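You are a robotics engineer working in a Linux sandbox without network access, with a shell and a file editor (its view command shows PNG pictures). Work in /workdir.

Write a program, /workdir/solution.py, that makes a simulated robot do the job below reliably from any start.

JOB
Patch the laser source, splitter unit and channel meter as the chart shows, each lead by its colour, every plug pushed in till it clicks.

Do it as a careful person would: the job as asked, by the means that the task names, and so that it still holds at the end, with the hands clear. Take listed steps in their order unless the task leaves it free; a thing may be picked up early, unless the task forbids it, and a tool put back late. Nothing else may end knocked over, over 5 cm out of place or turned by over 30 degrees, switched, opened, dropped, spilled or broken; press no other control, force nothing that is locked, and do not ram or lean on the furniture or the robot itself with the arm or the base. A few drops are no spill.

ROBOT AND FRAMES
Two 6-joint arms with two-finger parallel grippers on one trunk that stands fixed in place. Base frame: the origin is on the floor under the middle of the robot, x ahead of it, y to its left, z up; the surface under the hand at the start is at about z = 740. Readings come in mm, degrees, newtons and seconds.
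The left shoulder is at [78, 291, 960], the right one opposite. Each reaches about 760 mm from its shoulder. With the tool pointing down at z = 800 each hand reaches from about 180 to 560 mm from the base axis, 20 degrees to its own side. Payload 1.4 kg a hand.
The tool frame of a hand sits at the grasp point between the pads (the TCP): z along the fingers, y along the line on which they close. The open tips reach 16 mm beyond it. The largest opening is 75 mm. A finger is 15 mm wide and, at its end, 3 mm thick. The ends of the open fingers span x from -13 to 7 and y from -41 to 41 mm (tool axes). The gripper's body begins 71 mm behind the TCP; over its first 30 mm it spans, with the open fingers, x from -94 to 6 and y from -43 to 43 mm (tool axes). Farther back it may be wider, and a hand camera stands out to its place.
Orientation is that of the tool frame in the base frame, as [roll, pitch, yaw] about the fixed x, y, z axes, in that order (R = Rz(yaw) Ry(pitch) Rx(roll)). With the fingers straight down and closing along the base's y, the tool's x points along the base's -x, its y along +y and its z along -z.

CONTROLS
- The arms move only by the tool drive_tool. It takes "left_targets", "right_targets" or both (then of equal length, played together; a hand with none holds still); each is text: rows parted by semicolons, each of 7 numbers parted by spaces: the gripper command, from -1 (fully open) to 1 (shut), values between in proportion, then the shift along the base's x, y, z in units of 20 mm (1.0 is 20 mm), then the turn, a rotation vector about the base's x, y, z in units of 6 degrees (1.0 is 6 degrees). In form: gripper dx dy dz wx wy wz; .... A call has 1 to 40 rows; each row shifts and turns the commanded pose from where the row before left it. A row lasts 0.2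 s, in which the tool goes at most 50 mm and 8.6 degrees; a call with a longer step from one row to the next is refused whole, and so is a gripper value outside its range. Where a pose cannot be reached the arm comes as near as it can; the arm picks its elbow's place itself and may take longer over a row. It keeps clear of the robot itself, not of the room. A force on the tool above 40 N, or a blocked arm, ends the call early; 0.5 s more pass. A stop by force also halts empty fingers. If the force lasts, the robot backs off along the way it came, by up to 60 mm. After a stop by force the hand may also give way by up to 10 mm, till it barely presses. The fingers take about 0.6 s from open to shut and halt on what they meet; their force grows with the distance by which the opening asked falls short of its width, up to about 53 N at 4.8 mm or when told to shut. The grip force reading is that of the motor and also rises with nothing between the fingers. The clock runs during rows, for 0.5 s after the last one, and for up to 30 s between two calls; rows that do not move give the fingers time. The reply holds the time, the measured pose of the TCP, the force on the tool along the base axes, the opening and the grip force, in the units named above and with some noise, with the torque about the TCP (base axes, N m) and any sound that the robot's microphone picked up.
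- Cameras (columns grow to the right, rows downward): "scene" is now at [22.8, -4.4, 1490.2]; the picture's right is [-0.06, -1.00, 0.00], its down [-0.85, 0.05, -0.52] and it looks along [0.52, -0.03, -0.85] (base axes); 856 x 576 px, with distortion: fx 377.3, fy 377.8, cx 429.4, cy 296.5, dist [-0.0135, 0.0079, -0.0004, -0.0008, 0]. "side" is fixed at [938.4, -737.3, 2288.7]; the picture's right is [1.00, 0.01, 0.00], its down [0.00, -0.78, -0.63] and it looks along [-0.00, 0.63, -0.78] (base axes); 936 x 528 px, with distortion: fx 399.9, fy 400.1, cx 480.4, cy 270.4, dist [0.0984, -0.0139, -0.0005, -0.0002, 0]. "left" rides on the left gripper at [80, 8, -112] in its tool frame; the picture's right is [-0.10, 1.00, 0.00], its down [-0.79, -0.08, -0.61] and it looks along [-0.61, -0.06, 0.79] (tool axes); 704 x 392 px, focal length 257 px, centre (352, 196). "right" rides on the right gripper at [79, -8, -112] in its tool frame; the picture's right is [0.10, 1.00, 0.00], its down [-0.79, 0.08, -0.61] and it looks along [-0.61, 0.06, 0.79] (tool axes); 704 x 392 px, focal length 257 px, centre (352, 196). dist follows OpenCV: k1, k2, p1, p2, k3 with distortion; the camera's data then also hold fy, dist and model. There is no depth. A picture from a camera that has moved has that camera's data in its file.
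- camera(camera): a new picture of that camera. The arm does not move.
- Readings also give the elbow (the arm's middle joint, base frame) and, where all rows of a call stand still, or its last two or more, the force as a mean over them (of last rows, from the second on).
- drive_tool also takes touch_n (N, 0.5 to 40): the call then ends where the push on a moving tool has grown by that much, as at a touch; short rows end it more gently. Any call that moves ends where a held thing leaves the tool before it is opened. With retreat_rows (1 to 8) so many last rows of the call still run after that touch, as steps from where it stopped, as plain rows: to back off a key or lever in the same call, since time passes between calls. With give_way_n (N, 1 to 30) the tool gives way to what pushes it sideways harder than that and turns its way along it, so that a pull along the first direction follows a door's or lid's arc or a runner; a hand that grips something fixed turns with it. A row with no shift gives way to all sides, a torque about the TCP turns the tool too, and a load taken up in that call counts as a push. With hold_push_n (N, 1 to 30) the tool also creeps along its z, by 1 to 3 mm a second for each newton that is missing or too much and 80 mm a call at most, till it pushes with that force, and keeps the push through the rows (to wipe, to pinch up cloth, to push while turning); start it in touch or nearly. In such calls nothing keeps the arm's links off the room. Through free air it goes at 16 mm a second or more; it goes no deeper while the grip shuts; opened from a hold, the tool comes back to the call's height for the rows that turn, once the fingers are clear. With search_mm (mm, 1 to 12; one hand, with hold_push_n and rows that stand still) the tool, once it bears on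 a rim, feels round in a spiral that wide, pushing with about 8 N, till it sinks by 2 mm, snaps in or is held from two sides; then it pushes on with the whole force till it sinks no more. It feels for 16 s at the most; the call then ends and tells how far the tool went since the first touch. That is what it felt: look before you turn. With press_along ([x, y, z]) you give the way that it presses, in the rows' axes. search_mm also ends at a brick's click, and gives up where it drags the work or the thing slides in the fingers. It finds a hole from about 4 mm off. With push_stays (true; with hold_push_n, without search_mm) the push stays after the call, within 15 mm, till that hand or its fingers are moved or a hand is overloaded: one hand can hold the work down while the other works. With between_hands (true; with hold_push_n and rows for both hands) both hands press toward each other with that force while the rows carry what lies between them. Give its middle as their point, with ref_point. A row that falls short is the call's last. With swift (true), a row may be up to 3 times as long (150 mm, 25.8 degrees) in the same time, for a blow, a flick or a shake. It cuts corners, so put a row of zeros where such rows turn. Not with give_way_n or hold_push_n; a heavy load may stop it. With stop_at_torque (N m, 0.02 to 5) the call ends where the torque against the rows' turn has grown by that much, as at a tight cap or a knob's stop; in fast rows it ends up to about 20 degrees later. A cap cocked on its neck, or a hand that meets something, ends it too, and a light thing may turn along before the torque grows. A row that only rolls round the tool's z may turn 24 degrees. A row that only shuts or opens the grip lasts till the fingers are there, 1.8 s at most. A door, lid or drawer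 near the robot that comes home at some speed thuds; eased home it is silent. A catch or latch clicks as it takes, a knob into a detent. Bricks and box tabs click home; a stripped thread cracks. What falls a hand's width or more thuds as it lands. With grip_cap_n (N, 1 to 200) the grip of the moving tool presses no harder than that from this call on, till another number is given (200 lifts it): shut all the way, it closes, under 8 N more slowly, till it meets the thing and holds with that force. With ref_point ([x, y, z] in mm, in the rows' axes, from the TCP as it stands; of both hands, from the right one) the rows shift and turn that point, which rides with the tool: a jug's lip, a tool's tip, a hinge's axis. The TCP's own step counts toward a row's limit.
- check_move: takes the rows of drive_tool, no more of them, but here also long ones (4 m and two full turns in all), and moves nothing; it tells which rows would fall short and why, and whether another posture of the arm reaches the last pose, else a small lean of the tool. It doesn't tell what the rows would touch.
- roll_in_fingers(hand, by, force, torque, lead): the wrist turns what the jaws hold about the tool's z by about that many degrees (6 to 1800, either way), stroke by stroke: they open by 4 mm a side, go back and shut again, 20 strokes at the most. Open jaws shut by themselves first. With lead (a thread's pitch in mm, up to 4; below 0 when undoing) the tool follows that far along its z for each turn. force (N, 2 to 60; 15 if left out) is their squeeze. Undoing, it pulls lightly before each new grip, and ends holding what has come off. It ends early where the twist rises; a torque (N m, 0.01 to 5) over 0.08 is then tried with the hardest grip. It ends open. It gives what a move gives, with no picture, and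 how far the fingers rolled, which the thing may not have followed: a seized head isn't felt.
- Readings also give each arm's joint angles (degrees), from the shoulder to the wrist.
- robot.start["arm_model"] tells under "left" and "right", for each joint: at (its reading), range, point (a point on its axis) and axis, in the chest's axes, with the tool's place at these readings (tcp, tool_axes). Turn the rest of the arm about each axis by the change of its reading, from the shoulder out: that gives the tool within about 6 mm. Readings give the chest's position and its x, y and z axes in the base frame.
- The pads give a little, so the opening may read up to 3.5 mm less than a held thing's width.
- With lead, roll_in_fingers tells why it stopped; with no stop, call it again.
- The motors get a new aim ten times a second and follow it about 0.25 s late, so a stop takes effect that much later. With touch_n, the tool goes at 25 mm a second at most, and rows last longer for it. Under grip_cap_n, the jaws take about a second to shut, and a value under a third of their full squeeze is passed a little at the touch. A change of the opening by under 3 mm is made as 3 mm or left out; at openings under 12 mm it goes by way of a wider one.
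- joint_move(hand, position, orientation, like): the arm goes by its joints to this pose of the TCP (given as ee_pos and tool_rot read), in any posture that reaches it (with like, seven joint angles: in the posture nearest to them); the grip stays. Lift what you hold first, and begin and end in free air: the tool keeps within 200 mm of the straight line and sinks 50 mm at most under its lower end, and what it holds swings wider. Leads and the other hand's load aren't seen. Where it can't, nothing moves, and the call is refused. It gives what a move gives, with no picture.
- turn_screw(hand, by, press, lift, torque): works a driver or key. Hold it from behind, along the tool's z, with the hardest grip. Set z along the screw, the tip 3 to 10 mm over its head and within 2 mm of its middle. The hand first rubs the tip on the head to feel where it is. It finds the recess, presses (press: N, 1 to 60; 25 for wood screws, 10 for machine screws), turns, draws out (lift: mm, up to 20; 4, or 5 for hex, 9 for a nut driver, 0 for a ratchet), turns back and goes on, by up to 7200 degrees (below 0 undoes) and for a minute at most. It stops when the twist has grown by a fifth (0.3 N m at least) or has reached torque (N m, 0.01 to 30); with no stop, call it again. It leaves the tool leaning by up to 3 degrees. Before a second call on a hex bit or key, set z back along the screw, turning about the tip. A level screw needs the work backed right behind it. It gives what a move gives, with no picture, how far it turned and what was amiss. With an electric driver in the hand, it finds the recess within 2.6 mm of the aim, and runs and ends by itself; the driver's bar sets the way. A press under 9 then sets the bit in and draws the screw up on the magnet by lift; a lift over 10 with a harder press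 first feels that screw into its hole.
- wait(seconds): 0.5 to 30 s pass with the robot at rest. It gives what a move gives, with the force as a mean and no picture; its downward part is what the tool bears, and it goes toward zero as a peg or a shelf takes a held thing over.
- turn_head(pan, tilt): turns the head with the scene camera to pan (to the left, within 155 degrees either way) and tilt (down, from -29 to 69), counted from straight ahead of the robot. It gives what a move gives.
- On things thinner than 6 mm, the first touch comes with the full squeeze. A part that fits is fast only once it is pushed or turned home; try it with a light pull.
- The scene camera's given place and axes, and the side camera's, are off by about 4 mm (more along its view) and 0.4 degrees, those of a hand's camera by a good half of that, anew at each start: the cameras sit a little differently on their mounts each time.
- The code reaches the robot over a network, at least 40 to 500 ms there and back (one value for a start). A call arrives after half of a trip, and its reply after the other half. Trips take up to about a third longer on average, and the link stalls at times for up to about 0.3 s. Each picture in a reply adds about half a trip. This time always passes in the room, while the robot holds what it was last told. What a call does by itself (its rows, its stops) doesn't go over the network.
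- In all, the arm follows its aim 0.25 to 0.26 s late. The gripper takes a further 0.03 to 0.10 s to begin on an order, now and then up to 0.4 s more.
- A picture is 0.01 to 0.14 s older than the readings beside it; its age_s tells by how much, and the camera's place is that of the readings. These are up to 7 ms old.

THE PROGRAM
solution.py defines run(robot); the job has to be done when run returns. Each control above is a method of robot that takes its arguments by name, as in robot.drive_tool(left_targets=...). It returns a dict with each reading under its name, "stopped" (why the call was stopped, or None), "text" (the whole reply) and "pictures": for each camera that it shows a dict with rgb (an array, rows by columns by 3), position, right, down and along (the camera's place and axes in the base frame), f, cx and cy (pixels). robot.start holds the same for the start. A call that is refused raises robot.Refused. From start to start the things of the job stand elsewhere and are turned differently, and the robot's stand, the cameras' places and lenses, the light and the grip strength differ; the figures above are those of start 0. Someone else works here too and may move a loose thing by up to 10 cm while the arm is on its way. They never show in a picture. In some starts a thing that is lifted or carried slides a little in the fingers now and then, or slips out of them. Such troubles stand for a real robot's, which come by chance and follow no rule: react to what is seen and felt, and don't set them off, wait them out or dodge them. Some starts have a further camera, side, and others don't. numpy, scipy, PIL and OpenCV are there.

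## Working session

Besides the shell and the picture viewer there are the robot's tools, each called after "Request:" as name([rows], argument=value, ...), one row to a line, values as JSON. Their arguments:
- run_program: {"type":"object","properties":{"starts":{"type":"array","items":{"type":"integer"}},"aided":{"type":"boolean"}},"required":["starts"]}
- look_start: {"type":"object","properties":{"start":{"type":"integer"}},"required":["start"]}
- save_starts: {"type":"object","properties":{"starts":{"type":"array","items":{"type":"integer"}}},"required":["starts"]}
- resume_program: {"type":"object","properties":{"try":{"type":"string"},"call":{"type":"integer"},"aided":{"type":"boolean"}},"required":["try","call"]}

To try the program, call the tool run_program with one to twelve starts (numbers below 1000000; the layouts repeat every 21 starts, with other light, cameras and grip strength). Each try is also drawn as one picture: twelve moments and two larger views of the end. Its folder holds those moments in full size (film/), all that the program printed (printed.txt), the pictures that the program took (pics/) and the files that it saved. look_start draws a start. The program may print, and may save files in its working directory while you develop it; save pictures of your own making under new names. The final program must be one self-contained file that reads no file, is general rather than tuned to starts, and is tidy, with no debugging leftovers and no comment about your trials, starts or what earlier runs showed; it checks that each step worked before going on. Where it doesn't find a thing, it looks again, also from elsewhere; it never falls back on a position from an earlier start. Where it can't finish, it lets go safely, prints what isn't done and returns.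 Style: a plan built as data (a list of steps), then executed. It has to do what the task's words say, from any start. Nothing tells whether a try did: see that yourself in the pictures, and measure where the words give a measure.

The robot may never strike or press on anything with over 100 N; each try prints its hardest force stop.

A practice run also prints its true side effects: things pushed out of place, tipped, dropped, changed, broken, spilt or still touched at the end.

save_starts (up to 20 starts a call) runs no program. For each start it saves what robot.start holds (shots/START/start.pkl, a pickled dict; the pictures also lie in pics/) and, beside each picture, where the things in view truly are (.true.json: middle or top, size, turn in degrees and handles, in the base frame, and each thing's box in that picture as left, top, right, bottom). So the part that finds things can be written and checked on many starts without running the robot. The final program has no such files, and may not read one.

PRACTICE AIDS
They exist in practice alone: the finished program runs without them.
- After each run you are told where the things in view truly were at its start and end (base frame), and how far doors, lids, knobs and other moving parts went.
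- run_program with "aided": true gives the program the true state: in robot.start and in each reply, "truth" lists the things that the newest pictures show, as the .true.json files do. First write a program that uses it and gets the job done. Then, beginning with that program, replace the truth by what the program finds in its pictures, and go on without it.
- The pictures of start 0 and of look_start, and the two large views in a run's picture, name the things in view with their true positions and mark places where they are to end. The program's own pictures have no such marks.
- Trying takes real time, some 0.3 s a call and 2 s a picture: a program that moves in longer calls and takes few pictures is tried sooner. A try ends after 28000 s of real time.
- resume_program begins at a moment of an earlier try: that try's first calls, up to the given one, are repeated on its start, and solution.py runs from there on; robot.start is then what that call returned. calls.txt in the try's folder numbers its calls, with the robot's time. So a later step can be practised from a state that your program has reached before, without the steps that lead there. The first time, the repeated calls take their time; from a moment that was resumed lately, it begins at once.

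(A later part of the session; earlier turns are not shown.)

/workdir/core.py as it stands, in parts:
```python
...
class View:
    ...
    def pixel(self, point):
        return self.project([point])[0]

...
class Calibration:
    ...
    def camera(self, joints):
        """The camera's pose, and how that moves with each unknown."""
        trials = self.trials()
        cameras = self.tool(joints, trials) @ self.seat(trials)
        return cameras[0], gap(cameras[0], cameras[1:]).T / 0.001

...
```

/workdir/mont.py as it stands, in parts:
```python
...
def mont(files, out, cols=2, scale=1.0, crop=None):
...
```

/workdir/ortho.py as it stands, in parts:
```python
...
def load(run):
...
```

```bash
cd /workdir; ls; wc -l src/*.py; cat build.sh; cat dev.py
```

```text
__pycache__
build.sh
core.py
dev.py
errfit.py
exp_common.py
lab.py
meas.py
mont.py
ortho.py
pics
runs
sfm.py
sfm2.py
shots
solution.py
src
start0
t_cal.py
t_fing.py
t_hue.py
v
  192 src/a_geometry.py
  259 src/b_panel.py
  115 src/c_hand.py
  566 total
cd /workdir; cat src/*.py > core.py
import sys,pickle,os,numpy as np
np.set_printoptions(precision=2,suppress=True,linewidth=200)
_f=open('dev.txt','w')
def P(*a): print(*a,file=_f,flush=True)
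```

```bash
cd /workdir; cat src/a_geometry.py src/b_panel.py
```

```text
"""Patch the laser source, splitter unit and channel meter as the chart shows.

All work is done in the panel frame: its origin lies on the bench under the mouth of
splitter port 2, x points into the units, y to the left and z up (mm). The arms' readings
are off by millimetres and degrees, so each arm first learns its own errors from pictures
of the ports, and goes on learning from every later picture of them.
"""
import copy

import cv2
import numpy as np
from scipy.spatial.transform import Rotation

HANDS = ("left", "right")

# The units: the ports along their row, and where the faces lie.
PORTS = {"OUT": 160.0, "IN": 76.0, "1": 38.0, "2": 0.0, "3": -38.0, "4": -76.0,
         "A": -146.0, "B": -184.0, "C": -222.0, "D": -260.0}
PORT_Z = 40.0
MOUTH = (10.8, 9.4)
FRONT_X = 13.5
TOP_Z = 76.2
LABEL_Z = 60.5
EX, EY, EZ = np.eye(3)
PANEL_GUESS = np.array([500.0, 0.0, 740.0])
# Straight edges: a point, the way along, the way across, and whether it gets brighter across.
EDGES = ([((FRONT_X, y, 72.25), EY, EZ, 1) for y in (57, 19, -19, -57, -165, -203, -241)]
         + [((FRONT_X, y, 6.0), EY, EZ, 1) for y in (76, 57, 19, -19, -57, -76)]
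         + [((208.3, y, TOP_Z), EY, EX, 1) for y in (-140, -170, -200)])


class Trouble(Exception):
    """A step did not work; the message says what was seen or felt."""


# ---------------------------------------------------------------- poses

def turn(axis, degrees):
    return Rotation.from_euler(axis, degrees, degrees=True).as_matrix()


def pose(position=(0, 0, 0), rotation=np.eye(3)):
    matrix = np.eye(4)
    matrix[:3, :3], matrix[:3, 3] = rotation, position
    return matrix


def poses(steps):
    """Poses from rows of a shift (mm) and a rotation vector (degrees)."""
    steps = np.asarray(steps, float)
    flat = steps.reshape(-1, 6)
    out = np.tile(np.eye(4), (len(flat), 1, 1))
    out[:, :3, :3] = Rotation.from_rotvec(flat[:, 3:], degrees=True).as_matrix()
    out[:, :3, 3] = flat[:, :3]
    return out.reshape(steps.shape[:-1] + (4, 4))


def gap(start, end):
    """The shift and the rotation vector from one pose to another, in the outer axes."""
    rotation = end[..., :3, :3] @ np.swapaxes(start[..., :3, :3], -1, -2)
    vector = Rotation.from_matrix(rotation.reshape(-1, 3, 3)).as_rotvec(degrees=True)
    shift = end[..., :3, 3] - start[..., :3, 3]
    return np.concatenate([shift, vector.reshape(shift.shape)], -1)


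def moved(start, step):
    """The pose after a shift and a turn about its own origin, in the outer axes."""
    out = poses(step)
    out[..., :3, 3] += start[:3, 3]
    out[..., :3, :3] = out[..., :3, :3] @ start[:3, :3]
    return out


def place(frame, points):
    return np.asarray(points, float) @ frame[:3, :3].T + frame[:3, 3]


def tool_axes(yaw, tilt):
    """Fingers down, then leant by tilt toward the heading yaw, with the camera behind them."""
    return turn("z", yaw) @ turn("y", -tilt) @ np.diag([-1.0, 1.0, -1.0])


def wrapped(degrees):
    return (degrees + 180.0) % 360.0 - 180.0


class Chain:
    """The joints of one arm as its readings have them."""
    JOINTS = [0, 1, 3, 4, 5, 6]

    def __init__(self, start, hand):
        model = start["arm_model"][hand]
        chest = pose(start["chest position"], np.transpose(start["chest axes"]))
        self.at = np.array(model["at"])[self.JOINTS]
        self.low, self.high = np.array(model["range"])[self.JOINTS].T
        self.points = place(chest, np.array(model["point"])[self.JOINTS])
        axes = np.array(model["axis"])[self.JOINTS] @ chest[:3, :3].T
        self.axes = axes / np.linalg.norm(axes, axis=1, keepdims=True)
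        self.cross = np.array([np.cross(np.eye(3), axis) for axis in self.axes])
        rotation = Rotation.from_matrix(np.transpose(model["tool_axes"])).as_matrix()
        self.tool = chest @ pose(model["tcp"], rotation)

    def forward(self, joints):
        angle = np.radians(joints - self.at)[..., None, None]
        rotation = np.eye(3) + np.sin(angle) * self.cross + (1 - np.cos(angle)) * (self.cross @ self.cross)
        links = np.zeros(rotation.shape[:-2] + (4, 4))
        links[..., :3, :3], links[..., 3, 3] = rotation, 1.0
        links[..., :3, 3] = self.points - (rotation @ self.points[..., None])[..., 0]
        out = self.tool
        for joint in range(5, -1, -1):
            out = links[..., joint, :, :] @ out
        return out

    def jacobian(self, joints):
        """How the tool shifts and turns for a degree of each joint (6 x 6)."""
        tools = self.forward(joints + np.vstack([np.zeros(6), 0.01 * np.eye(6)]))
        return gap(tools[0], tools[1:]).T / 0.01

    def inverse(self, target, guess):
        """The joints that bring the tool nearest to the target, and by how much it misses."""
        joints, weight = np.array(guess, float), np.array([1, 1, 1, 3, 3, 3.0])
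        for _ in range(40):
            miss = gap(self.forward(joints), target) * weight
            if np.abs(miss).max() < 0.01:
                break
            slope = self.jacobian(joints) * weight[:, None]
            step = np.linalg.solve(slope.T @ slope + 0.02 * np.eye(6), slope.T @ miss)
            joints = np.clip(joints + step / max(1.0, np.abs(step).max() / 25), self.low, self.high)
        return joints, np.abs(miss).max()


# ---------------------------------------------------------------- pictures

class View:
    """A hand camera's picture with the camera's pose in the panel frame."""

    def __init__(self, picture, camera):
        self.rgb = np.asarray(picture["rgb"], np.float32)
        self.grey = cv2.cvtColor(self.rgb, cv2.COLOR_RGB2GRAY)
        self.focal = picture["f"]
        self.centre = np.array([picture["cx"], picture["cy"]]) - 0.5
        self.camera = camera

    def without_pixels(self):
        bare = copy.copy(self)
        bare.rgb = bare.grey = None
        return bare

    def project(self, points, camera=None):
        camera = self.camera if camera is None else camera
        local = (np.asarray(points, float) - camera[..., None, :3, 3]) @ camera[..., :3, :3]
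        return local[..., :2] / np.maximum(local[..., 2:], 1.0) * self.focal + self.centre

    def pixel(self, point):
        return self.project([point])[0]

    def rays(self, pixels):
        flat = (np.asarray(pixels, float) - self.centre) / self.focal
        return np.concatenate([flat, np.ones_like(flat[..., :1])], -1) @ self.camera[:3, :3].T

    def at_height(self, pixels, height):
        rays = self.rays(pixels)
        return self.camera[:3, 3] + rays * (height - self.camera[2, 3]) / np.minimum(rays[..., 2:], -1e-3)

    def holds(self, pixels, margin=2):
        size = np.array(self.grey.shape[::-1])
        return np.all((pixels >= margin) & (pixels <= size - 1 - margin), axis=-1)

    def sample(self, image, pixels):
        pixels = pixels.astype(np.float32)
        return cv2.remap(image, pixels[..., 0], pixels[..., 1], cv2.INTER_CUBIC)

    def flatten(self, image, middle, right, down, size, step):
        """A flat piece of the world as seen straight on, and the pixels that it came from."""
        columns, rows = ((np.arange(n) - (n - 1) / 2) * step for n in size)
        points = np.asarray(middle, float) + columns[None, :, None] * right + rows[:, None, None] * down
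        pixels = self.project(points)
        return self.sample(image, pixels), pixels


def picture_pose(picture):
    axes = np.transpose([picture[name] for name in ("right", "down", "along")])
    return pose(picture["position"], Rotation.from_matrix(axes).as_matrix())


def vertex(before, peak, after):
    """Where the top of a parabola through three neighbouring values lies."""
    return 0.5 * (before - after) / min(before - 2 * peak + after, -1e-9)


def port_point(name):
    return np.array([0.0, PORTS[name], PORT_Z])


# ---------------------------------------------------------------- the panel in a picture

PATCH_STEP = 0.5


def mouth_template(step, blur):
    """A port's face seen straight on: a dark mouth in a pale rim."""
    profiles = []
    for half, rim in zip(np.array(MOUTH) / 2, (1.8, 1.8)):
        count = int(round((half + rim) / step))
        along = np.abs(np.arange(-count, count + 1) * step)
        profiles.append(1 / (1 + np.exp(1.7 * (along - half) / blur)))
    return (1 - np.outer(profiles[1], profiles[0])).astype(np.float32)


def match_patch(view, middle, template, radius, least):
    """The pixel at which a patch of an upright face is found near where it should be."""
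    margin = 2 * int(radius / PATCH_STEP)
    size = (template.shape[1] + margin, template.shape[0] + margin)
    patch, pixels = view.flatten(view.grey, middle, -EY, -EZ, size, PATCH_STEP)
    scores = cv2.matchTemplate(patch, template, cv2.TM_CCOEFF_NORMED)
    _, best, _, (column, row) = cv2.minMaxLoc(scores)
    if best < least or not (0 < column < margin and 0 < row < margin):
        return None
    window = np.s_[row:row + template.shape[0], column:column + template.shape[1]]
    if not view.holds(pixels[window]).all() or patch[window].std() < 5:
        return None
    right = column + vertex(*scores[row, column - 1:column + 2]) - margin / 2
    down = row + vertex(*scores[row - 1:row + 2, column]) - margin / 2
    return view.pixel(middle - PATCH_STEP * (right * EY + down * EZ))


def match_edge(view, middle, along, across, sign):
    """A sighting of a straight edge within two pixels of where it should be."""
    middle = np.array(middle)
    here, ahead, beside = view.project([middle, middle + along, middle + across])
    way = (ahead - here) / np.linalg.norm(ahead - here)
    normal = np.array([-way[1], way[0]])
    normal *= np.sign(normal @ (beside - here))
    offsets = np.arange(-4, 4.1, 0.5)
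    pixels = here + offsets[None, :, None] * normal + np.arange(-5, 6)[:, None, None] * way
    if not view.holds(pixels).all():
        return None
    slopes = sign * np.gradient(view.sample(view.grey, pixels), axis=1)
    slope = slopes.mean(0)
    peak = 3 + int(np.argmax(slope[3:-3]))
    if peak in (3, len(slope) - 4) or slope[peak] < 2.5 or slopes[:, peak].min() < 0.3 * slope[peak]:
        return None
    offset = offsets[peak] + 0.5 * vertex(*slope[peak - 1:peak + 2])
    return [*middle, *normal, normal @ here + offset, 0.6]


def point_sightings(point, pixel, spread=0.25):
    """Sightings are rows: a point, a direction in the picture, how far along it the point shows, the spread."""
    return [[*point, 1, 0, pixel[0], spread], [*point, 0, 1, pixel[1], spread]]


def sighting_misses(view, sightings, camera):
    pixels = view.project(sightings[:, :3], camera)
    return ((pixels * sightings[:, 3:5]).sum(-1) - sightings[:, 5]) / sightings[:, 6]


def fit_camera(view, sightings, expected, covariance):
    """Set the view's camera to suit the sightings and what was expected; give those that agree."""
    sightings, information = np.array(sightings), np.linalg.inv(covariance)
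    trials = np.vstack([np.zeros(6), 0.01 * np.eye(6)])
    for scale in (60, 30, 15, 8, 4, 3, 2, 2, 2):
        misses = sighting_misses(view, sightings, moved(view.camera, trials))
        slope = (misses[1:] - misses[0]) / 0.01
        weighted = slope / (1 + (misses[0] / scale) ** 2)
        step = np.linalg.solve(weighted @ slope.T + information,
                               -weighted @ misses[0] - information @ gap(expected, view.camera))
        view.camera = moved(view.camera, step)
    return sightings[np.abs(sighting_misses(view, sightings, view.camera)) < 3.5]


def find_port_row(view):
    """Sightings of the row of ports, wherever it lies in the picture, by its pattern of gaps."""
    best = {}
    for depth in (0.0, -60.0, 60.0, -120.0, 120.0):
        face, pixels = view.flatten(view.grey, (depth, 0, PORT_Z), -EY, -EZ, (1300, 300), 1.0)
        template = mouth_template(1.0, 1.2)
        scores = cv2.matchTemplate(face, template, cv2.TM_CCOEFF_NORMED)
        rows, columns = np.nonzero((scores > 0.6) & (scores == cv2.dilate(scores, np.ones((9, 9)))))
        order = np.argsort(-scores[rows, columns])[:80]
        spots = np.column_stack([columns, rows])[order] + np.array(template.shape[::-1]) // 2
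        for first, second in np.ndindex(len(spots), len(spots)):
            step = spots[second] - spots[first]
            if 28 < step[0] < 50 and abs(step[1]) < 0.25 * step[0]:
                for index in (1, 2, 3, 4, 6, 7, 8):
                    row = grow_port_row(spots, {index: first, index + 1: second})
                    if len(row) > len(best):
                        best = {port: pixels[spots[spot][1], spots[spot][0]] for port, spot in row.items()}
    if len(best) < 8:
        return None
    names = list(PORTS)
    return [row for port, pixel in best.items() for row in point_sightings(port_point(names[port]), pixel, 0.7)]


def grow_port_row(spots, row):
    """From two neighbouring ports outward, take each spot that lies where the next port belongs."""
    along = np.array(list(PORTS.values()))
    seed = min(row)
    for port in sorted(set(range(len(along))) - set(row), key=lambda other: abs(other - seed - 0.5)):
        near = sorted(row, key=lambda other: abs(other - port))[:3]
        first, last = near[0], near[-1]
        scale = (spots[row[first]] - spots[row[last]]) / (along[first] - along[last])
        reach = along[port] - along[first]
        distances = np.linalg.norm(spots - spots[row[first]] - scale * reach, axis=1)
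        if distances.min() < 1.5 + 0.05 * abs(reach):
            row[port] = int(np.argmin(distances))
    return row


class Panel:
    """The marks by which a camera is placed: free mouths, edges, and the labels as first seen."""
    LABEL_SIZE = (48, 40)

    def __init__(self):
        self.filled = set()
        self.label_patches = {name: [] for name in PORTS}
        self.labels = {}

    @staticmethod
    def label_point(name):
        return np.array([FRONT_X, PORTS[name], LABEL_Z])

    @staticmethod
    def faces(view, point, least):
        way = point - view.camera[:3, 3]
        return way[0] > least * np.linalg.norm(way)

    def patch_sightings(self, view, radius):
        found = []
        for name in PORTS:
            point = port_point(name)
            blur = 0.2 + 0.8 * np.linalg.norm(point - view.camera[:3, 3]) / view.focal
            marks = [] if name in self.filled else [(point, mouth_template(PATCH_STEP, blur), 0.8)]
            if name in self.labels:
                marks.append((self.label_point(name), self.labels[name], 0.85))
            for middle, template, least in marks:
                pixel = match_patch(view, middle, template, radius, least) if self.faces(view, middle, 0.4) else None
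                if pixel is not None:
                    found += point_sightings(middle, pixel)
        return found

    def locate(self, view, covariance):
        """Move the view's camera to where the marks show it to be; give the sightings that agree."""
        expected = view.camera
        lever = np.linalg.norm(port_point("2") - expected[:3, 3])
        spread = np.sqrt(np.trace(covariance[:3, :3]) + np.radians(lever) ** 2 * np.trace(covariance[3:, 3:]))
        sightings = self.patch_sightings(view, np.clip(2.5 * spread, 4, 16))
        if len(sightings) >= 6:
            fit_camera(view, sightings, expected, covariance)
            sightings = self.patch_sightings(view, 2.5)
        if len(sightings) >= 6:
            fit_camera(view, sightings, expected, covariance)
            edges = [match_edge(view, *edge) for edge in EDGES]
            kept = fit_camera(view, sightings + [edge for edge in edges if edge], expected, covariance)
            if np.sum(kept[:, 6] < 0.5) >= max(6, 0.7 * len(sightings)):
                return kept
        view.camera = expected
        return None

    def collect_labels(self, view, clear_rows):
        """Keep the labels that this well-placed view shows from the front, above the fingers."""
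        for name in PORTS:
            middle = self.label_point(name)
            patch, pixels = view.flatten(view.grey, middle, -EY, -EZ, self.LABEL_SIZE, PATCH_STEP)
            if self.faces(view, middle, 0.6) and view.holds(pixels).all() and pixels[..., 1].max() < clear_rows:
                distance = np.linalg.norm(middle - view.camera[:3, 3])
                self.label_patches[name].append((distance, (patch - patch.mean()) / (patch.std() + 1)))

    def settle_labels(self):
        for name, patches in self.label_patches.items():
            nearest = sorted(patches, key=lambda entry: entry[0])[:3]
            if nearest:
                self.labels[name] = np.median([patch for _, patch in nearest], axis=0).astype(np.float32)


# ---------------------------------------------------------------- an arm's errors

class Calibration:
    """Where an arm's hand truly is in the panel frame, for given readings of its joints.

    The unknowns are the shoulder's pose (6), the joints' offsets (6), their sag under the
    arm's weight (6) and the seat of the camera on the hand (6).
    """
    SPREAD = np.array([100, 200, 8, 0.7, 0.7, 8] + [1.5, 1.5, 1.5, 3, 3, 3] + [0.001, 0.03, 0.05, 0.1, 0.1, 0.1]
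                      + [2.5, 2.5, 2.5, 0.3, 0.3, 0.3])
    SCATTER = np.diag([0.5, 0.5, 0.5, 0.15, 0.15, 0.15]) ** 2

    def __init__(self, chain, mount, panel_guess):
        self.chain, self.mount = chain, mount
        self.to_shoulder = pose(-chain.points[0])
        self.shoulder = pose(chain.points[0] - panel_guess)
        self.errors = np.zeros(len(self.SPREAD))
        self.covariance = np.diag(self.SPREAD ** 2)
        self.views = []
        self.finger_sightings = None

    def tool(self, joints, errors=None):
        errors = self.errors if errors is None else errors
        lever = self.chain.jacobian(joints)[2]
        true_joints = joints + errors[..., 6:12] + errors[..., 12:18] * lever
        return self.shoulder @ poses(errors[..., :6]) @ self.to_shoulder @ self.chain.forward(true_joints)

    def seat(self, errors=None):
        """The camera's pose in the tool frame."""
        return self.mount @ poses((self.errors if errors is None else errors)[..., 18:])

    def trials(self):
        return self.errors + np.vstack([np.zeros(len(self.SPREAD)), 0.001 * np.eye(len(self.SPREAD))])

    def camera(self, joints):
        """The camera's pose, and how that moves with each unknown."""
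        trials = self.trials()
        cameras = self.tool(joints, trials) @ self.seat(trials)
        return cameras[0], gap(cameras[0], cameras[1:]).T / 0.001

    def expect(self, joints):
        camera, slope = self.camera(joints)
        return camera, slope @ self.covariance @ slope.T + self.SCATTER

    def joints_for(self, tool, guess):
        """The readings at which the tool truly has this pose, and by how much it falls short."""
        joints = np.array(guess, float)
        for _ in range(6):
            wanted = self.chain.forward(joints) @ np.linalg.inv(self.tool(joints)) @ tool
            joints, miss = self.chain.inverse(wanted, joints)
            if miss > 60 or np.abs(gap(self.tool(joints), tool)).max() < 0.03:
                break
        return joints, np.abs(gap(self.tool(joints), tool) * [1, 1, 1, 3, 3, 3]).max()

    def learn(self, joints, view, sightings, rounds=2):
        self.views.append((joints, view.without_pixels(), sightings))
        self.refit(rounds)

    def refit(self, rounds):
        nudges = np.vstack([np.zeros(6), 0.01 * np.eye(6)])
        for _ in range(rounds):
            information = np.diag(self.SPREAD ** -2.0)
            pull = -information @ self.errors
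            for joints, view, sightings in self.views:
                camera, slope = self.camera(joints)
                misses = sighting_misses(view, sightings, moved(camera, nudges))
                rates = (misses[1:] - misses[0]) / 0.01
                loosen = np.linalg.inv(np.eye(6) + rates @ rates.T @ self.SCATTER)
                information += slope.T @ loosen @ rates @ rates.T @ slope
                pull -= slope.T @ loosen @ rates @ misses[0]
            if self.finger_sightings:
                misses = sighting_misses(*self.finger_sightings, self.seat(self.trials()))
                rates = (misses[1:] - misses[0]) / 0.001
                information += rates @ rates.T
                pull -= rates @ misses[0]
            self.covariance = np.linalg.inv(information)
            self.errors = self.errors + self.covariance @ pull
```

```bash
cd /workdir; cat src/c_hand.py exp_common.py solution.py
```

```text
# ---------------------------------------------------------------- a hand

FINGERTIP = np.array([4.6, 39.4, 15.0])
OPEN = 75.0
SHUT = 0.0
CLEAR_ROWS = 150


def fingertip_pixel(view, light, point):
    """Where the dark tip of a finger ends in a picture with a pale ground."""
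    column, row = np.round(view.pixel(point)).astype(int)
    window = light[row - 14:row + 20, column - 16:column + 17]
    dark, pale = np.percentile(window[-6:], 20), np.median(window[:4])
    cover = np.clip((0.85 * pale + 0.15 * dark - window) / max(0.7 * (pale - dark), 1.0), 0, 1)
    count, parts = cv2.connectedComponents((cover > 0.5).astype(np.uint8))
    if count < 2 or pale < dark + 30 or not parts[-3:].any():
        return None
    finger = parts == 1 + np.argmax(np.bincount(parts[-3:].ravel())[1:])
    cover *= cv2.dilate(finger.astype(np.uint8), np.ones((3, 3)))
    rows = np.arange(len(cover))
    end = np.interp(10, np.cumsum(cover.sum(1)), rows + 0.5)
    widths = (np.clip(end - rows + 1.5, 0, 1)[:, None] * cover).sum(0)
    return np.array([column - 16 + widths @ np.arange(len(widths)) / widths.sum(), row - 14 + end])


class Link:
    """The robot, with its newest readings."""

    def __init__(self, robot):
        self.robot = robot
        self.readings = dict(robot.start)

    def call(self, control, **arguments):
        reply = getattr(self.robot, control)(**arguments)
        self.readings.update(reply)
        return reply


class Hand:
    """One arm with its gripper and camera. Poses are true ones, in the panel frame."""

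    def __init__(self, link, name, panel):
        self.link, self.name, self.panel = link, name, panel
        self.side = 1 if name == "left" else -1
        self.chain = Chain(link.robot.start, name)
        mount = np.linalg.inv(self.read_pose()) @ picture_pose(link.robot.start["pictures"][name])
        self.calibration = Calibration(self.chain, mount, PANEL_GUESS)
        self.command = self.read_pose()
        self.gape = OPEN

    def read(self, what):
        return self.link.readings[f"{self.name}_{what}"]

    def read_pose(self):
        return pose(self.read("ee_pos"), turn("xyz", self.read("tool_rot")))

    def joints(self):
        return self.chain.inverse(self.read_pose(), np.array(self.read("joint angles"))[Chain.JOINTS])[0]

    def tool(self):
        return self.calibration.tool(self.joints())

    def look(self, learn=True):
        """A new picture, placed by the panel's marks where it shows enough of them."""
        picture = self.link.call("camera", camera=self.name)["pictures"][self.name]
        joints = self.joints()
        camera, covariance = self.calibration.expect(joints)
        view = View(picture, camera)
        sightings = self.panel.locate(view, covariance) if self.calibration.views else None
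        view.joints, view.placed = joints, sightings is not None
        if view.placed and learn:
            self.calibration.learn(joints, view, sightings)
        return view

    def drive(self, commands, rest=0, **options):
        """Run through these commanded poses, one a row, and stand still for some rows."""
        grip = 1 - 2 * self.gape / OPEN
        track = np.array([self.command] + list(commands) + [commands[-1] if len(commands) else self.command] * rest)
        steps = gap(track[:-1], track[1:]) / [20, 20, 20, 6, 6, 6]
        for first in range(0, len(steps), 40):
            rows = ";".join(" ".join(f"{value:.4f}" for value in (grip, *step)) for step in steps[first:first + 40])
            reply = self.link.call("drive_tool", **{f"{self.name}_targets": rows}, **options)
            self.command = track[min(first + 40, len(steps))]
            off = gap(self.read_pose(), self.command)
            if reply["stopped"] or np.linalg.norm(off[:3]) > 20 or np.linalg.norm(off[3:]) > 6:
                self.command = self.read_pose()
                break
        return reply

    def line(self, end, speed=30.0, start=None):
        """Commanded poses along a straight line, at so many mm a row."""
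        start = self.command if start is None else start
        step = gap(start, end)
        count = int(np.ceil(max(np.linalg.norm(step[:3]) / speed, np.linalg.norm(step[3:]) / 7.0, 1)))
        return list(moved(start, np.outer(np.arange(1, count + 1) / count, step)))

    def solve(self, tool, guess=None):
        """The joints' readings for a true pose, or None if it is out of reach."""
        joints, miss = self.calibration.joints_for(tool, self.joints() if guess is None else guess)
        return joints if miss < 1 else None

    def go(self, *tools, speed=30.0, **options):
        route, joints = [], self.joints()
        for tool in tools:
            joints = self.solve(tool, joints)
            if joints is None:
                raise Trouble(f"the {self.name} hand cannot reach a pose on its way")
            route += self.line(self.chain.forward(joints), speed, route[-1] if route else None)
        return self.drive(route, **options)

    def set_gape(self, gape, **options):
        self.gape = gape
        return self.drive([], rest=3, **options)
import sys; sys.path.insert(0,'/workdir')
from core import *
from dev import P
import pickle
def calib(h):
    h.go(pose((-160,h.side*60,170),tool_axes(0,38)))
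    v=h.look(); cal=h.calibration; cam,cov=cal.expect(v.joints)
    s=fit_camera(v,find_port_row(v),cam,cov); cal.learn(v.joints,v,s,4); vs=[]
    for p,yaw,tilt in[((-130,20,140),0,38),((-90,90,110),0,35),((-90,-40,110),0,35),((-150,0,110),-30,25),((-150,0,110),30,25),((-200,0,130),0,20)]:
        h.go(pose(np.array(p)*[1,h.side,1]+[0,-50,0],tool_axes(yaw*h.side,tilt))); v=h.look(); vs.append(v)
    light=np.percentile([v.rgb.max(2) for v in vs],80,axis=0); v=vs[-1].without_pixels(); v.camera=cal.mount; s=[]
    for sg in(-1,1):
        pt=FINGERTIP*[1,sg,1]; s+=point_sightings(pt,fingertip_pixel(v,light,pt),0.7)
    cal.finger_sightings=(v,np.array(s)); cal.refit(2); P(cal.errors,sighting_misses(v,np.array(s),cal.seat()))
import sys; sys.path.insert(0,'/workdir')
from exp_common import *
def run(robot):
    link=Link(robot); panel=Panel(); L,R=[Hand(link,n,panel) for n in HANDS]
    R.go(pose((-250,-400,240),tool_axes(0,0)))
    calib(L); h=L; O=np.array([505.3,74.5,740]); out=[]
    c=np.array([360,231,745.])-O; c=c+[0,8,0]
    for yaw,tilt,back,ht in((0,42,70,58),(20,42,70,58),(-30,42,70,58),(0,10,15,120),(50,40,70,60),(90,30,100,80),(-70,40,70,60)):
        cam=c+turn('z',yaw)@[-back,0,0]+[0,0,ht]; Rr=tool_axes(yaw,tilt); T=pose(cam-Rr@h.calibration.seat()[:3,3],Rr); P(T[:3,3])
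        if T[2,3]<26: T[2,3]=26
        try:
            h.go(moved(h.tool(),[0,0,max(0,100-h.tool()[2,3]),0,0,0]),pose([*T[:2,3],100],Rr)); h.go(T); v=h.look(); out.append(v); P(v.placed)
        except Trouble as e: P(e)
    pickle.dump((out,c-[0,8,0]),open('views.pkl','wb'))
```

View /workdir/start0/pics/000_scene.png

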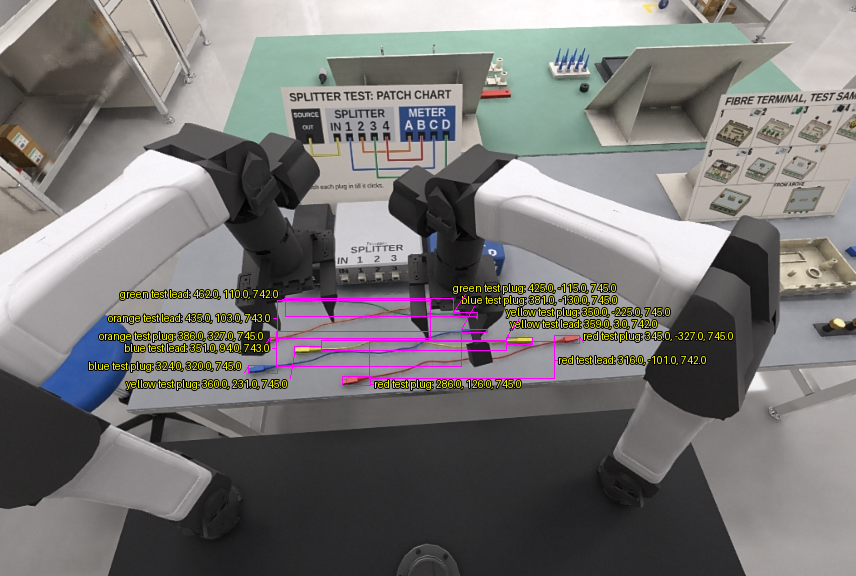

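```bash
cd /workdir; ls runs runs/007_start0 runs/007_start0/pics; cat runs/007_start0/dev.txt; cat mont.py; cat ortho.py; cat t_hue.py; cat shots/0/pics/*scene*.true.json | head -60
```

```text
runs:
003_start0
004_start0
005_start0
005_start1
006_start0
007_start0

runs/007_start0:
calls.txt
dev.txt
film
film.png
pics
printed.txt
solution.py
views.pkl

runs/007_start0/pics:
000_left.json
000_left.png
000_right.json
000_right.png
000_scene.json
000_scene.png
000_side.json
000_side.png
003_left.json
003_left.png
006_left.json
006_left.png
008_left.json
008_left.png
010_left.json
010_left.png
012_left.json
012_left.png
015_left.json
015_left.png
017_left.json
017_left.png
021_left.json
021_left.png
024_left.json
024_left.png
028_left.json
028_left.png
032_left.json
032_left.png
035_left.json
035_left.png
039_left.json
039_left.png
043_left.json
043_left.png
[-23.35 -71.59   5.1    0.34  -0.36   0.14  -0.     0.1    1.    -5.33  -1.15   4.6    0.    -0.01  -0.04  -0.1   -0.02   0.    -3.18  -0.     6.13   0.     0.27  -0.65] [ 2.64  3.28 -1.36 -3.01]
[-87.26 159.68  34.08]
True
[-89.01 179.82  34.04]
True
[-97.1  131.15  33.99]
True
[-66.61 159.75  31.97]
False
[-104.61  205.61   31.28]
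False
[-140.55  184.35   29.62]
False
[-130.04  108.7    31.28]
True
import sys, cv2, numpy as np
def mont(files, out, cols=2, scale=1.0, crop=None):
    ims=[]
    for f in files:
        im=cv2.imread(f) if isinstance(f,str) else f
        if crop: im=im[crop[1]:crop[3],crop[0]:crop[2]]
        im=cv2.resize(im,None,fx=scale,fy=scale,interpolation=cv2.INTER_CUBIC if scale>1 else cv2.INTER_AREA)
        if isinstance(f,str): cv2.putText(im,f.split('/')[-1][:-4],(3,14),0,0.5,(255,0,255),1)
        ims.append(im)
    h=max(i.shape[0] for i in ims); w=max(i.shape[1] for i in ims)
    ims=[cv2.copyMakeBorder(i,0,h-i.shape[0],0,w-i.shape[1],0) for i in ims]
    while len(ims)%cols: ims.append(np.zeros_like(ims[0]))
    cv2.imwrite(out,np.vstack([np.hstack(ims[k:k+cols]) for k in range(0,len(ims),cols)]))
if __name__=='__main__':
    out,cols,scale,crop=sys.argv[1:5]
    mont(sys.argv[5:],out,int(cols),float(scale),None if crop=='-' else [int(x) for x in crop.split(',')])
import sys,pickle,cv2,numpy as np
from lab import *
from scipy.optimize import least_squares
f=257.1; c0=np.array([351.5,195.5])
def load(run):
    D=pickle.load(open(f'runs/{run}/log.pkl','rb')); V=[l for l in D['log'] if l['cam']!='scene']; S=pickle.load(open(f'runs/{run}/sfm2.pkl','rb'))
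    R,C,X=S['R'],S['C'],S['X']
    fr=(np.abs(X[:,0]-519)<4)&(X[:,2]>745)&(X[:,2]<812)&(X[:,1]>-150)&(X[:,1]<300)&(np.abs(X[:,2]-781)>11)
    tp=(np.abs(X[:,2]-817)<3)&(X[:,0]>525)&(X[:,0]<600)
    o=np.array([519,50,745.])
    def res(x):
        Y=(X-o)@Rot.from_rotvec(x[:3]).as_matrix().T+o
        return np.r_[Y[fr,0]-x[3],Y[tp,2]-x[4]]
    x=least_squares(res,[0,0,0,519,817],loss='cauchy',f_scale=0.3).x; print(np.degrees(x[:3]),x[3:])
    Q=Rot.from_rotvec(x[:3]).as_matrix(); 
    masks={}
    for h in('left','right'):
        st=np.array([l['pic']['rgb'].mean(2) for l in V if l['cam']==h]); m=(np.percentile(st,80,axis=0)<95).astype(np.uint8)
        masks[h]=cv2.dilate(m,np.ones((9,9)))
    return D,V,Q@R,(C-o)@Q.T+o,(X-o)@Q.T+o,S['cnt'],x,masks
def ortho(V,R,C,cnt,masks,P,n,mincos=0.6,maxd=300):
    st=[]
    for i,l in enumerate(V):
        if cnt[i]<80: continue
        d=P-C[i]; p=d@R[i]; u=(p[...,:2]/np.maximum(p[...,2:],1)*f+c0).astype(np.float32)
        im=cv2.remap(l['pic']['rgb'].astype(np.float32),u[...,0],u[...,1],cv2.INTER_CUBIC,borderValue=(np.nan,)*3)
        m=cv2.remap(masks[l['cam']],u[...,0],u[...,1],cv2.INTER_NEAREST,borderValue=1)>0
        r=np.linalg.norm(d,axis=-1); m|=(-(d@n)/r<mincos)|(r>maxd)
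        im[m]=np.nan; st.append(im.astype(np.float16))
    return np.nan_to_num(np.nanmedian(np.array(st),0).astype(np.float32))
if __name__=='__main__':
    import warnings; warnings.simplefilter('ignore')
    D,V,R,C,X,cnt,x,masks=load(sys.argv[1])
    y,z=np.meshgrid(np.arange(270,-150,-.25),np.arange(825,735,-.25)); out=[]
    for xx in(x[3],x[3]-13.3):
        P=np.stack([np.full_like(y,xx),y,z],-1); im=ortho(V,R,C,cnt,masks,P,np.array([-1,0,0.])); out.append(im)
    np.save('v/portplane.npy',out[1])
    y,xx=np.meshgrid(np.arange(270,-150,-.25),np.arange(570,505,-.25))
    out.append(ortho(V,R,C,cnt,masks,np.stack([xx,y,np.full_like(y,x[4])],-1),np.array([0,0,1.]),0.4,400))
    im=np.vstack(out)[:,:,::-1]; cv2.imwrite('v/a.png',np.clip(im*1.3,0,255))
import pickle,json
from core import *
np.set_printoptions(precision=2,suppress=True,linewidth=220)
cols=['red','orange','yellow','green','blue']
for i in range(0,21):
    s=pickle.load(open(f'shots/{i}/start.pkl','rb'))
    for h in ('left','right')[i%2:][:1]:
        rgb=s['pictures'][h]['rgb'].astype(np.float32); tr=json.load(open(f'shots/{i}/pics/000_{h}.true.json'))['things']
        g=np.median(rgb[60:150,200:500].reshape(-1,3),0); w=rgb*(g.mean()/g)
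        a=w[...,0]-0.5*(w[...,1]+w[...,2]); b=0.866*(w[...,1]-w[...,2]); ch=np.hypot(a,b); hue=np.degrees(np.arctan2(b,a)); sat=ch/(w.max(2)+8)
        o=f'{i:2d}{h[0]} {g} '
        for c in cols:
            H=[];S=[]
            for t in tr:
                if t['name']==c+' test plug' and 'box' in t:
                    x0,y0,x1,y1=t['box']; ss=sat[y0:y1+1,x0:x1+1]; m=ss>max(0.2,0.7*ss.max()); H+=list(hue[y0:y1+1,x0:x1+1][m]); S+=list(ss[m])
            o+=f'| {np.percentile(H,10):.0f} {np.median(H):.0f} {np.percentile(H,90):.0f} s{np.median(S):.2f}' if H else '| -'
        print(o)
{"time_s": 0.0, "things": [{"name": "red test lead", "centre": [316.0, -101.0, 742.0], "corners": [[290.0, 98.0, 745.0], [290.0, 98.0, 745.0], [341.0, -299.0, 745.0], [341.0, -299.0, 745.0]], "top_z": 745.0, "box": [369, 341, 554, 378]}, {"name": "red test plug", "centre": [286.0, 126.0, 745.0], "size": [11.0, 10.0, 57.0], "yaw": 7.0, "tilt": 90, "foot_top_z": [740.0, 750.0], "box": [342, 376, 370, 385]}, {"name": "red test plug", "centre": [345.0, -327.0, 745.0], "size": [11.0, 10.0, 57.0], "yaw": -173.0, "tilt": 90, "foot_top_z": [740.0, 750.0], "box": [554, 335, 579, 343]}, {"name": "yellow test lead", "centre": [359.0, 3.0, 742.0], "corners": [[359.0, 202.0, 745.0], [351.0, -196.0, 745.0], [351.0, -196.0, 745.0], [359.0, 202.0, 745.0]], "top_z": 745.0, "box": [321, 340, 506, 350]}, {"name": "yellow test plug", "centre": [360.0, 231.0, 745.0], "size": [11.0, 10.0, 57.0], "yaw": -1.0, "tilt": 90, "foot_top_z": [740.0, 750.0], "box": [294, 346, 321, 353]}, {"name": "yellow test plug", "centre": [350.0, -225.0, 745.0], "size": [11.0, 10.0, 57.0], "yaw": 179.0, "tilt": 90, "foot_top_z": [740.0, 750.0], "box": [506, 337, 532, 344]}, {"name": "blue test lead", "centre": [351.0, 94.0, 743.0],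 "corners": [[327.0, 292.0, 745.0], [327.0, 292.0, 745.0], [381.0, -101.0, 745.0], [381.0, -101.0, 745.0]], "top_z": 745.0, "box": [276, 331, 461, 366]}, {"name": "blue test plug", "centre": [324.0, 320.0, 745.0], "size": [11.0, 10.0, 57.0], "yaw": 7.0, "tilt": 90, "foot_top_z": [740.0, 750.0], "box": [248, 365, 277, 373]}, {"name": "blue test plug", "centre": [381.0, -130.0, 745.0], "size": [11.0, 10.0, 57.0], "yaw": -180.0, "tilt": 90, "foot_top_z": [740.0, 750.0], "box": [461, 329, 487, 332]}, {"name": "green test lead", "centre": [462.0, 110.0, 742.0], "corners": [[495.0, 306.0, 745.0], [427.0, -87.0, 745.0], [427.0, -87.0, 745.0], [495.0, 306.0, 745.0]], "top_z": 745.0, "box": [285, 298, 453, 316]}, {"name": "green test plug", "centre": [499.0, 335.0, 745.0], "size": [11.0, 10.0, 57.0], "yaw": -9.0, "tilt": 90, "foot_top_z": [740.0, 750.0]}, {"name": "green test plug", "centre": [425.0, -115.0, 745.0], "size": [11.0, 10.0, 57.0], "yaw": 176.0, "tilt": 90, "foot_top_z": [740.0, 750.0], "box": [453, 312, 477, 316]}, {"name": "orange test lead", "centre": [435.0, 103.0, 743.0], "corners": [[392.0, 299.0, 745.0], [392.0, 299.0, 745.0], [477.0, -93.0, 745.0], [477.0, -93.0, 745.0]], "top_z": 745.0, "box": [277, 300, 430, 338]}, {"name": "orange test plug", "centre": [386.0, 327.0, 745.0], "size": [11.0, 10.0, 57.0], "yaw": 12.0, "tilt": 90, "foot_top_z": [740.0, 750.0], "box": [270, 337, 278, 341]}, {"name": "orange test plug", "centre": [482.0, -121.0, 745.0], "size": [11.0, 10.0, 57.0], "yaw": -170.0, "tilt": 90, "foot_top_z": [740.0, 750.0]}]}
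```

```bash
cd /workdir; cat > t_v.py <<'E'
import pickle
from core import *
from mont import mont
views,c=pickle.load(open('runs/007_start0/views.pkl','rb'))
ims=[]
for v in views:
    u=np.round(v.pixel(c)).astype(int); print(u,v.camera[:3,3]-c)
    im=cv2.getRectSubPix(v.rgb.astype(np.uint8),(200,110),tuple(map(float,u)))
    ims.append(im[:,:,::-1].copy())
mont(ims,'v/a.png',2,3.5)
E
python3 t_v.py
```

```text
[337  54] [-69.07576848   5.1695738   57.13203092]
[335  43] [-64.81703106 -16.40524391  58.66206725]
[333  55] [-60.89175503  42.57591515  60.43323341]
[328 -26] [-14.65687585   8.05750065 123.00017249]
[334  32] [-44.685926   -43.56380323  62.33694806]
[366 101] [  2.56522262 -90.10617673  81.16218365]
[347  71] [-23.95340334  74.72024643  61.55651315]
```

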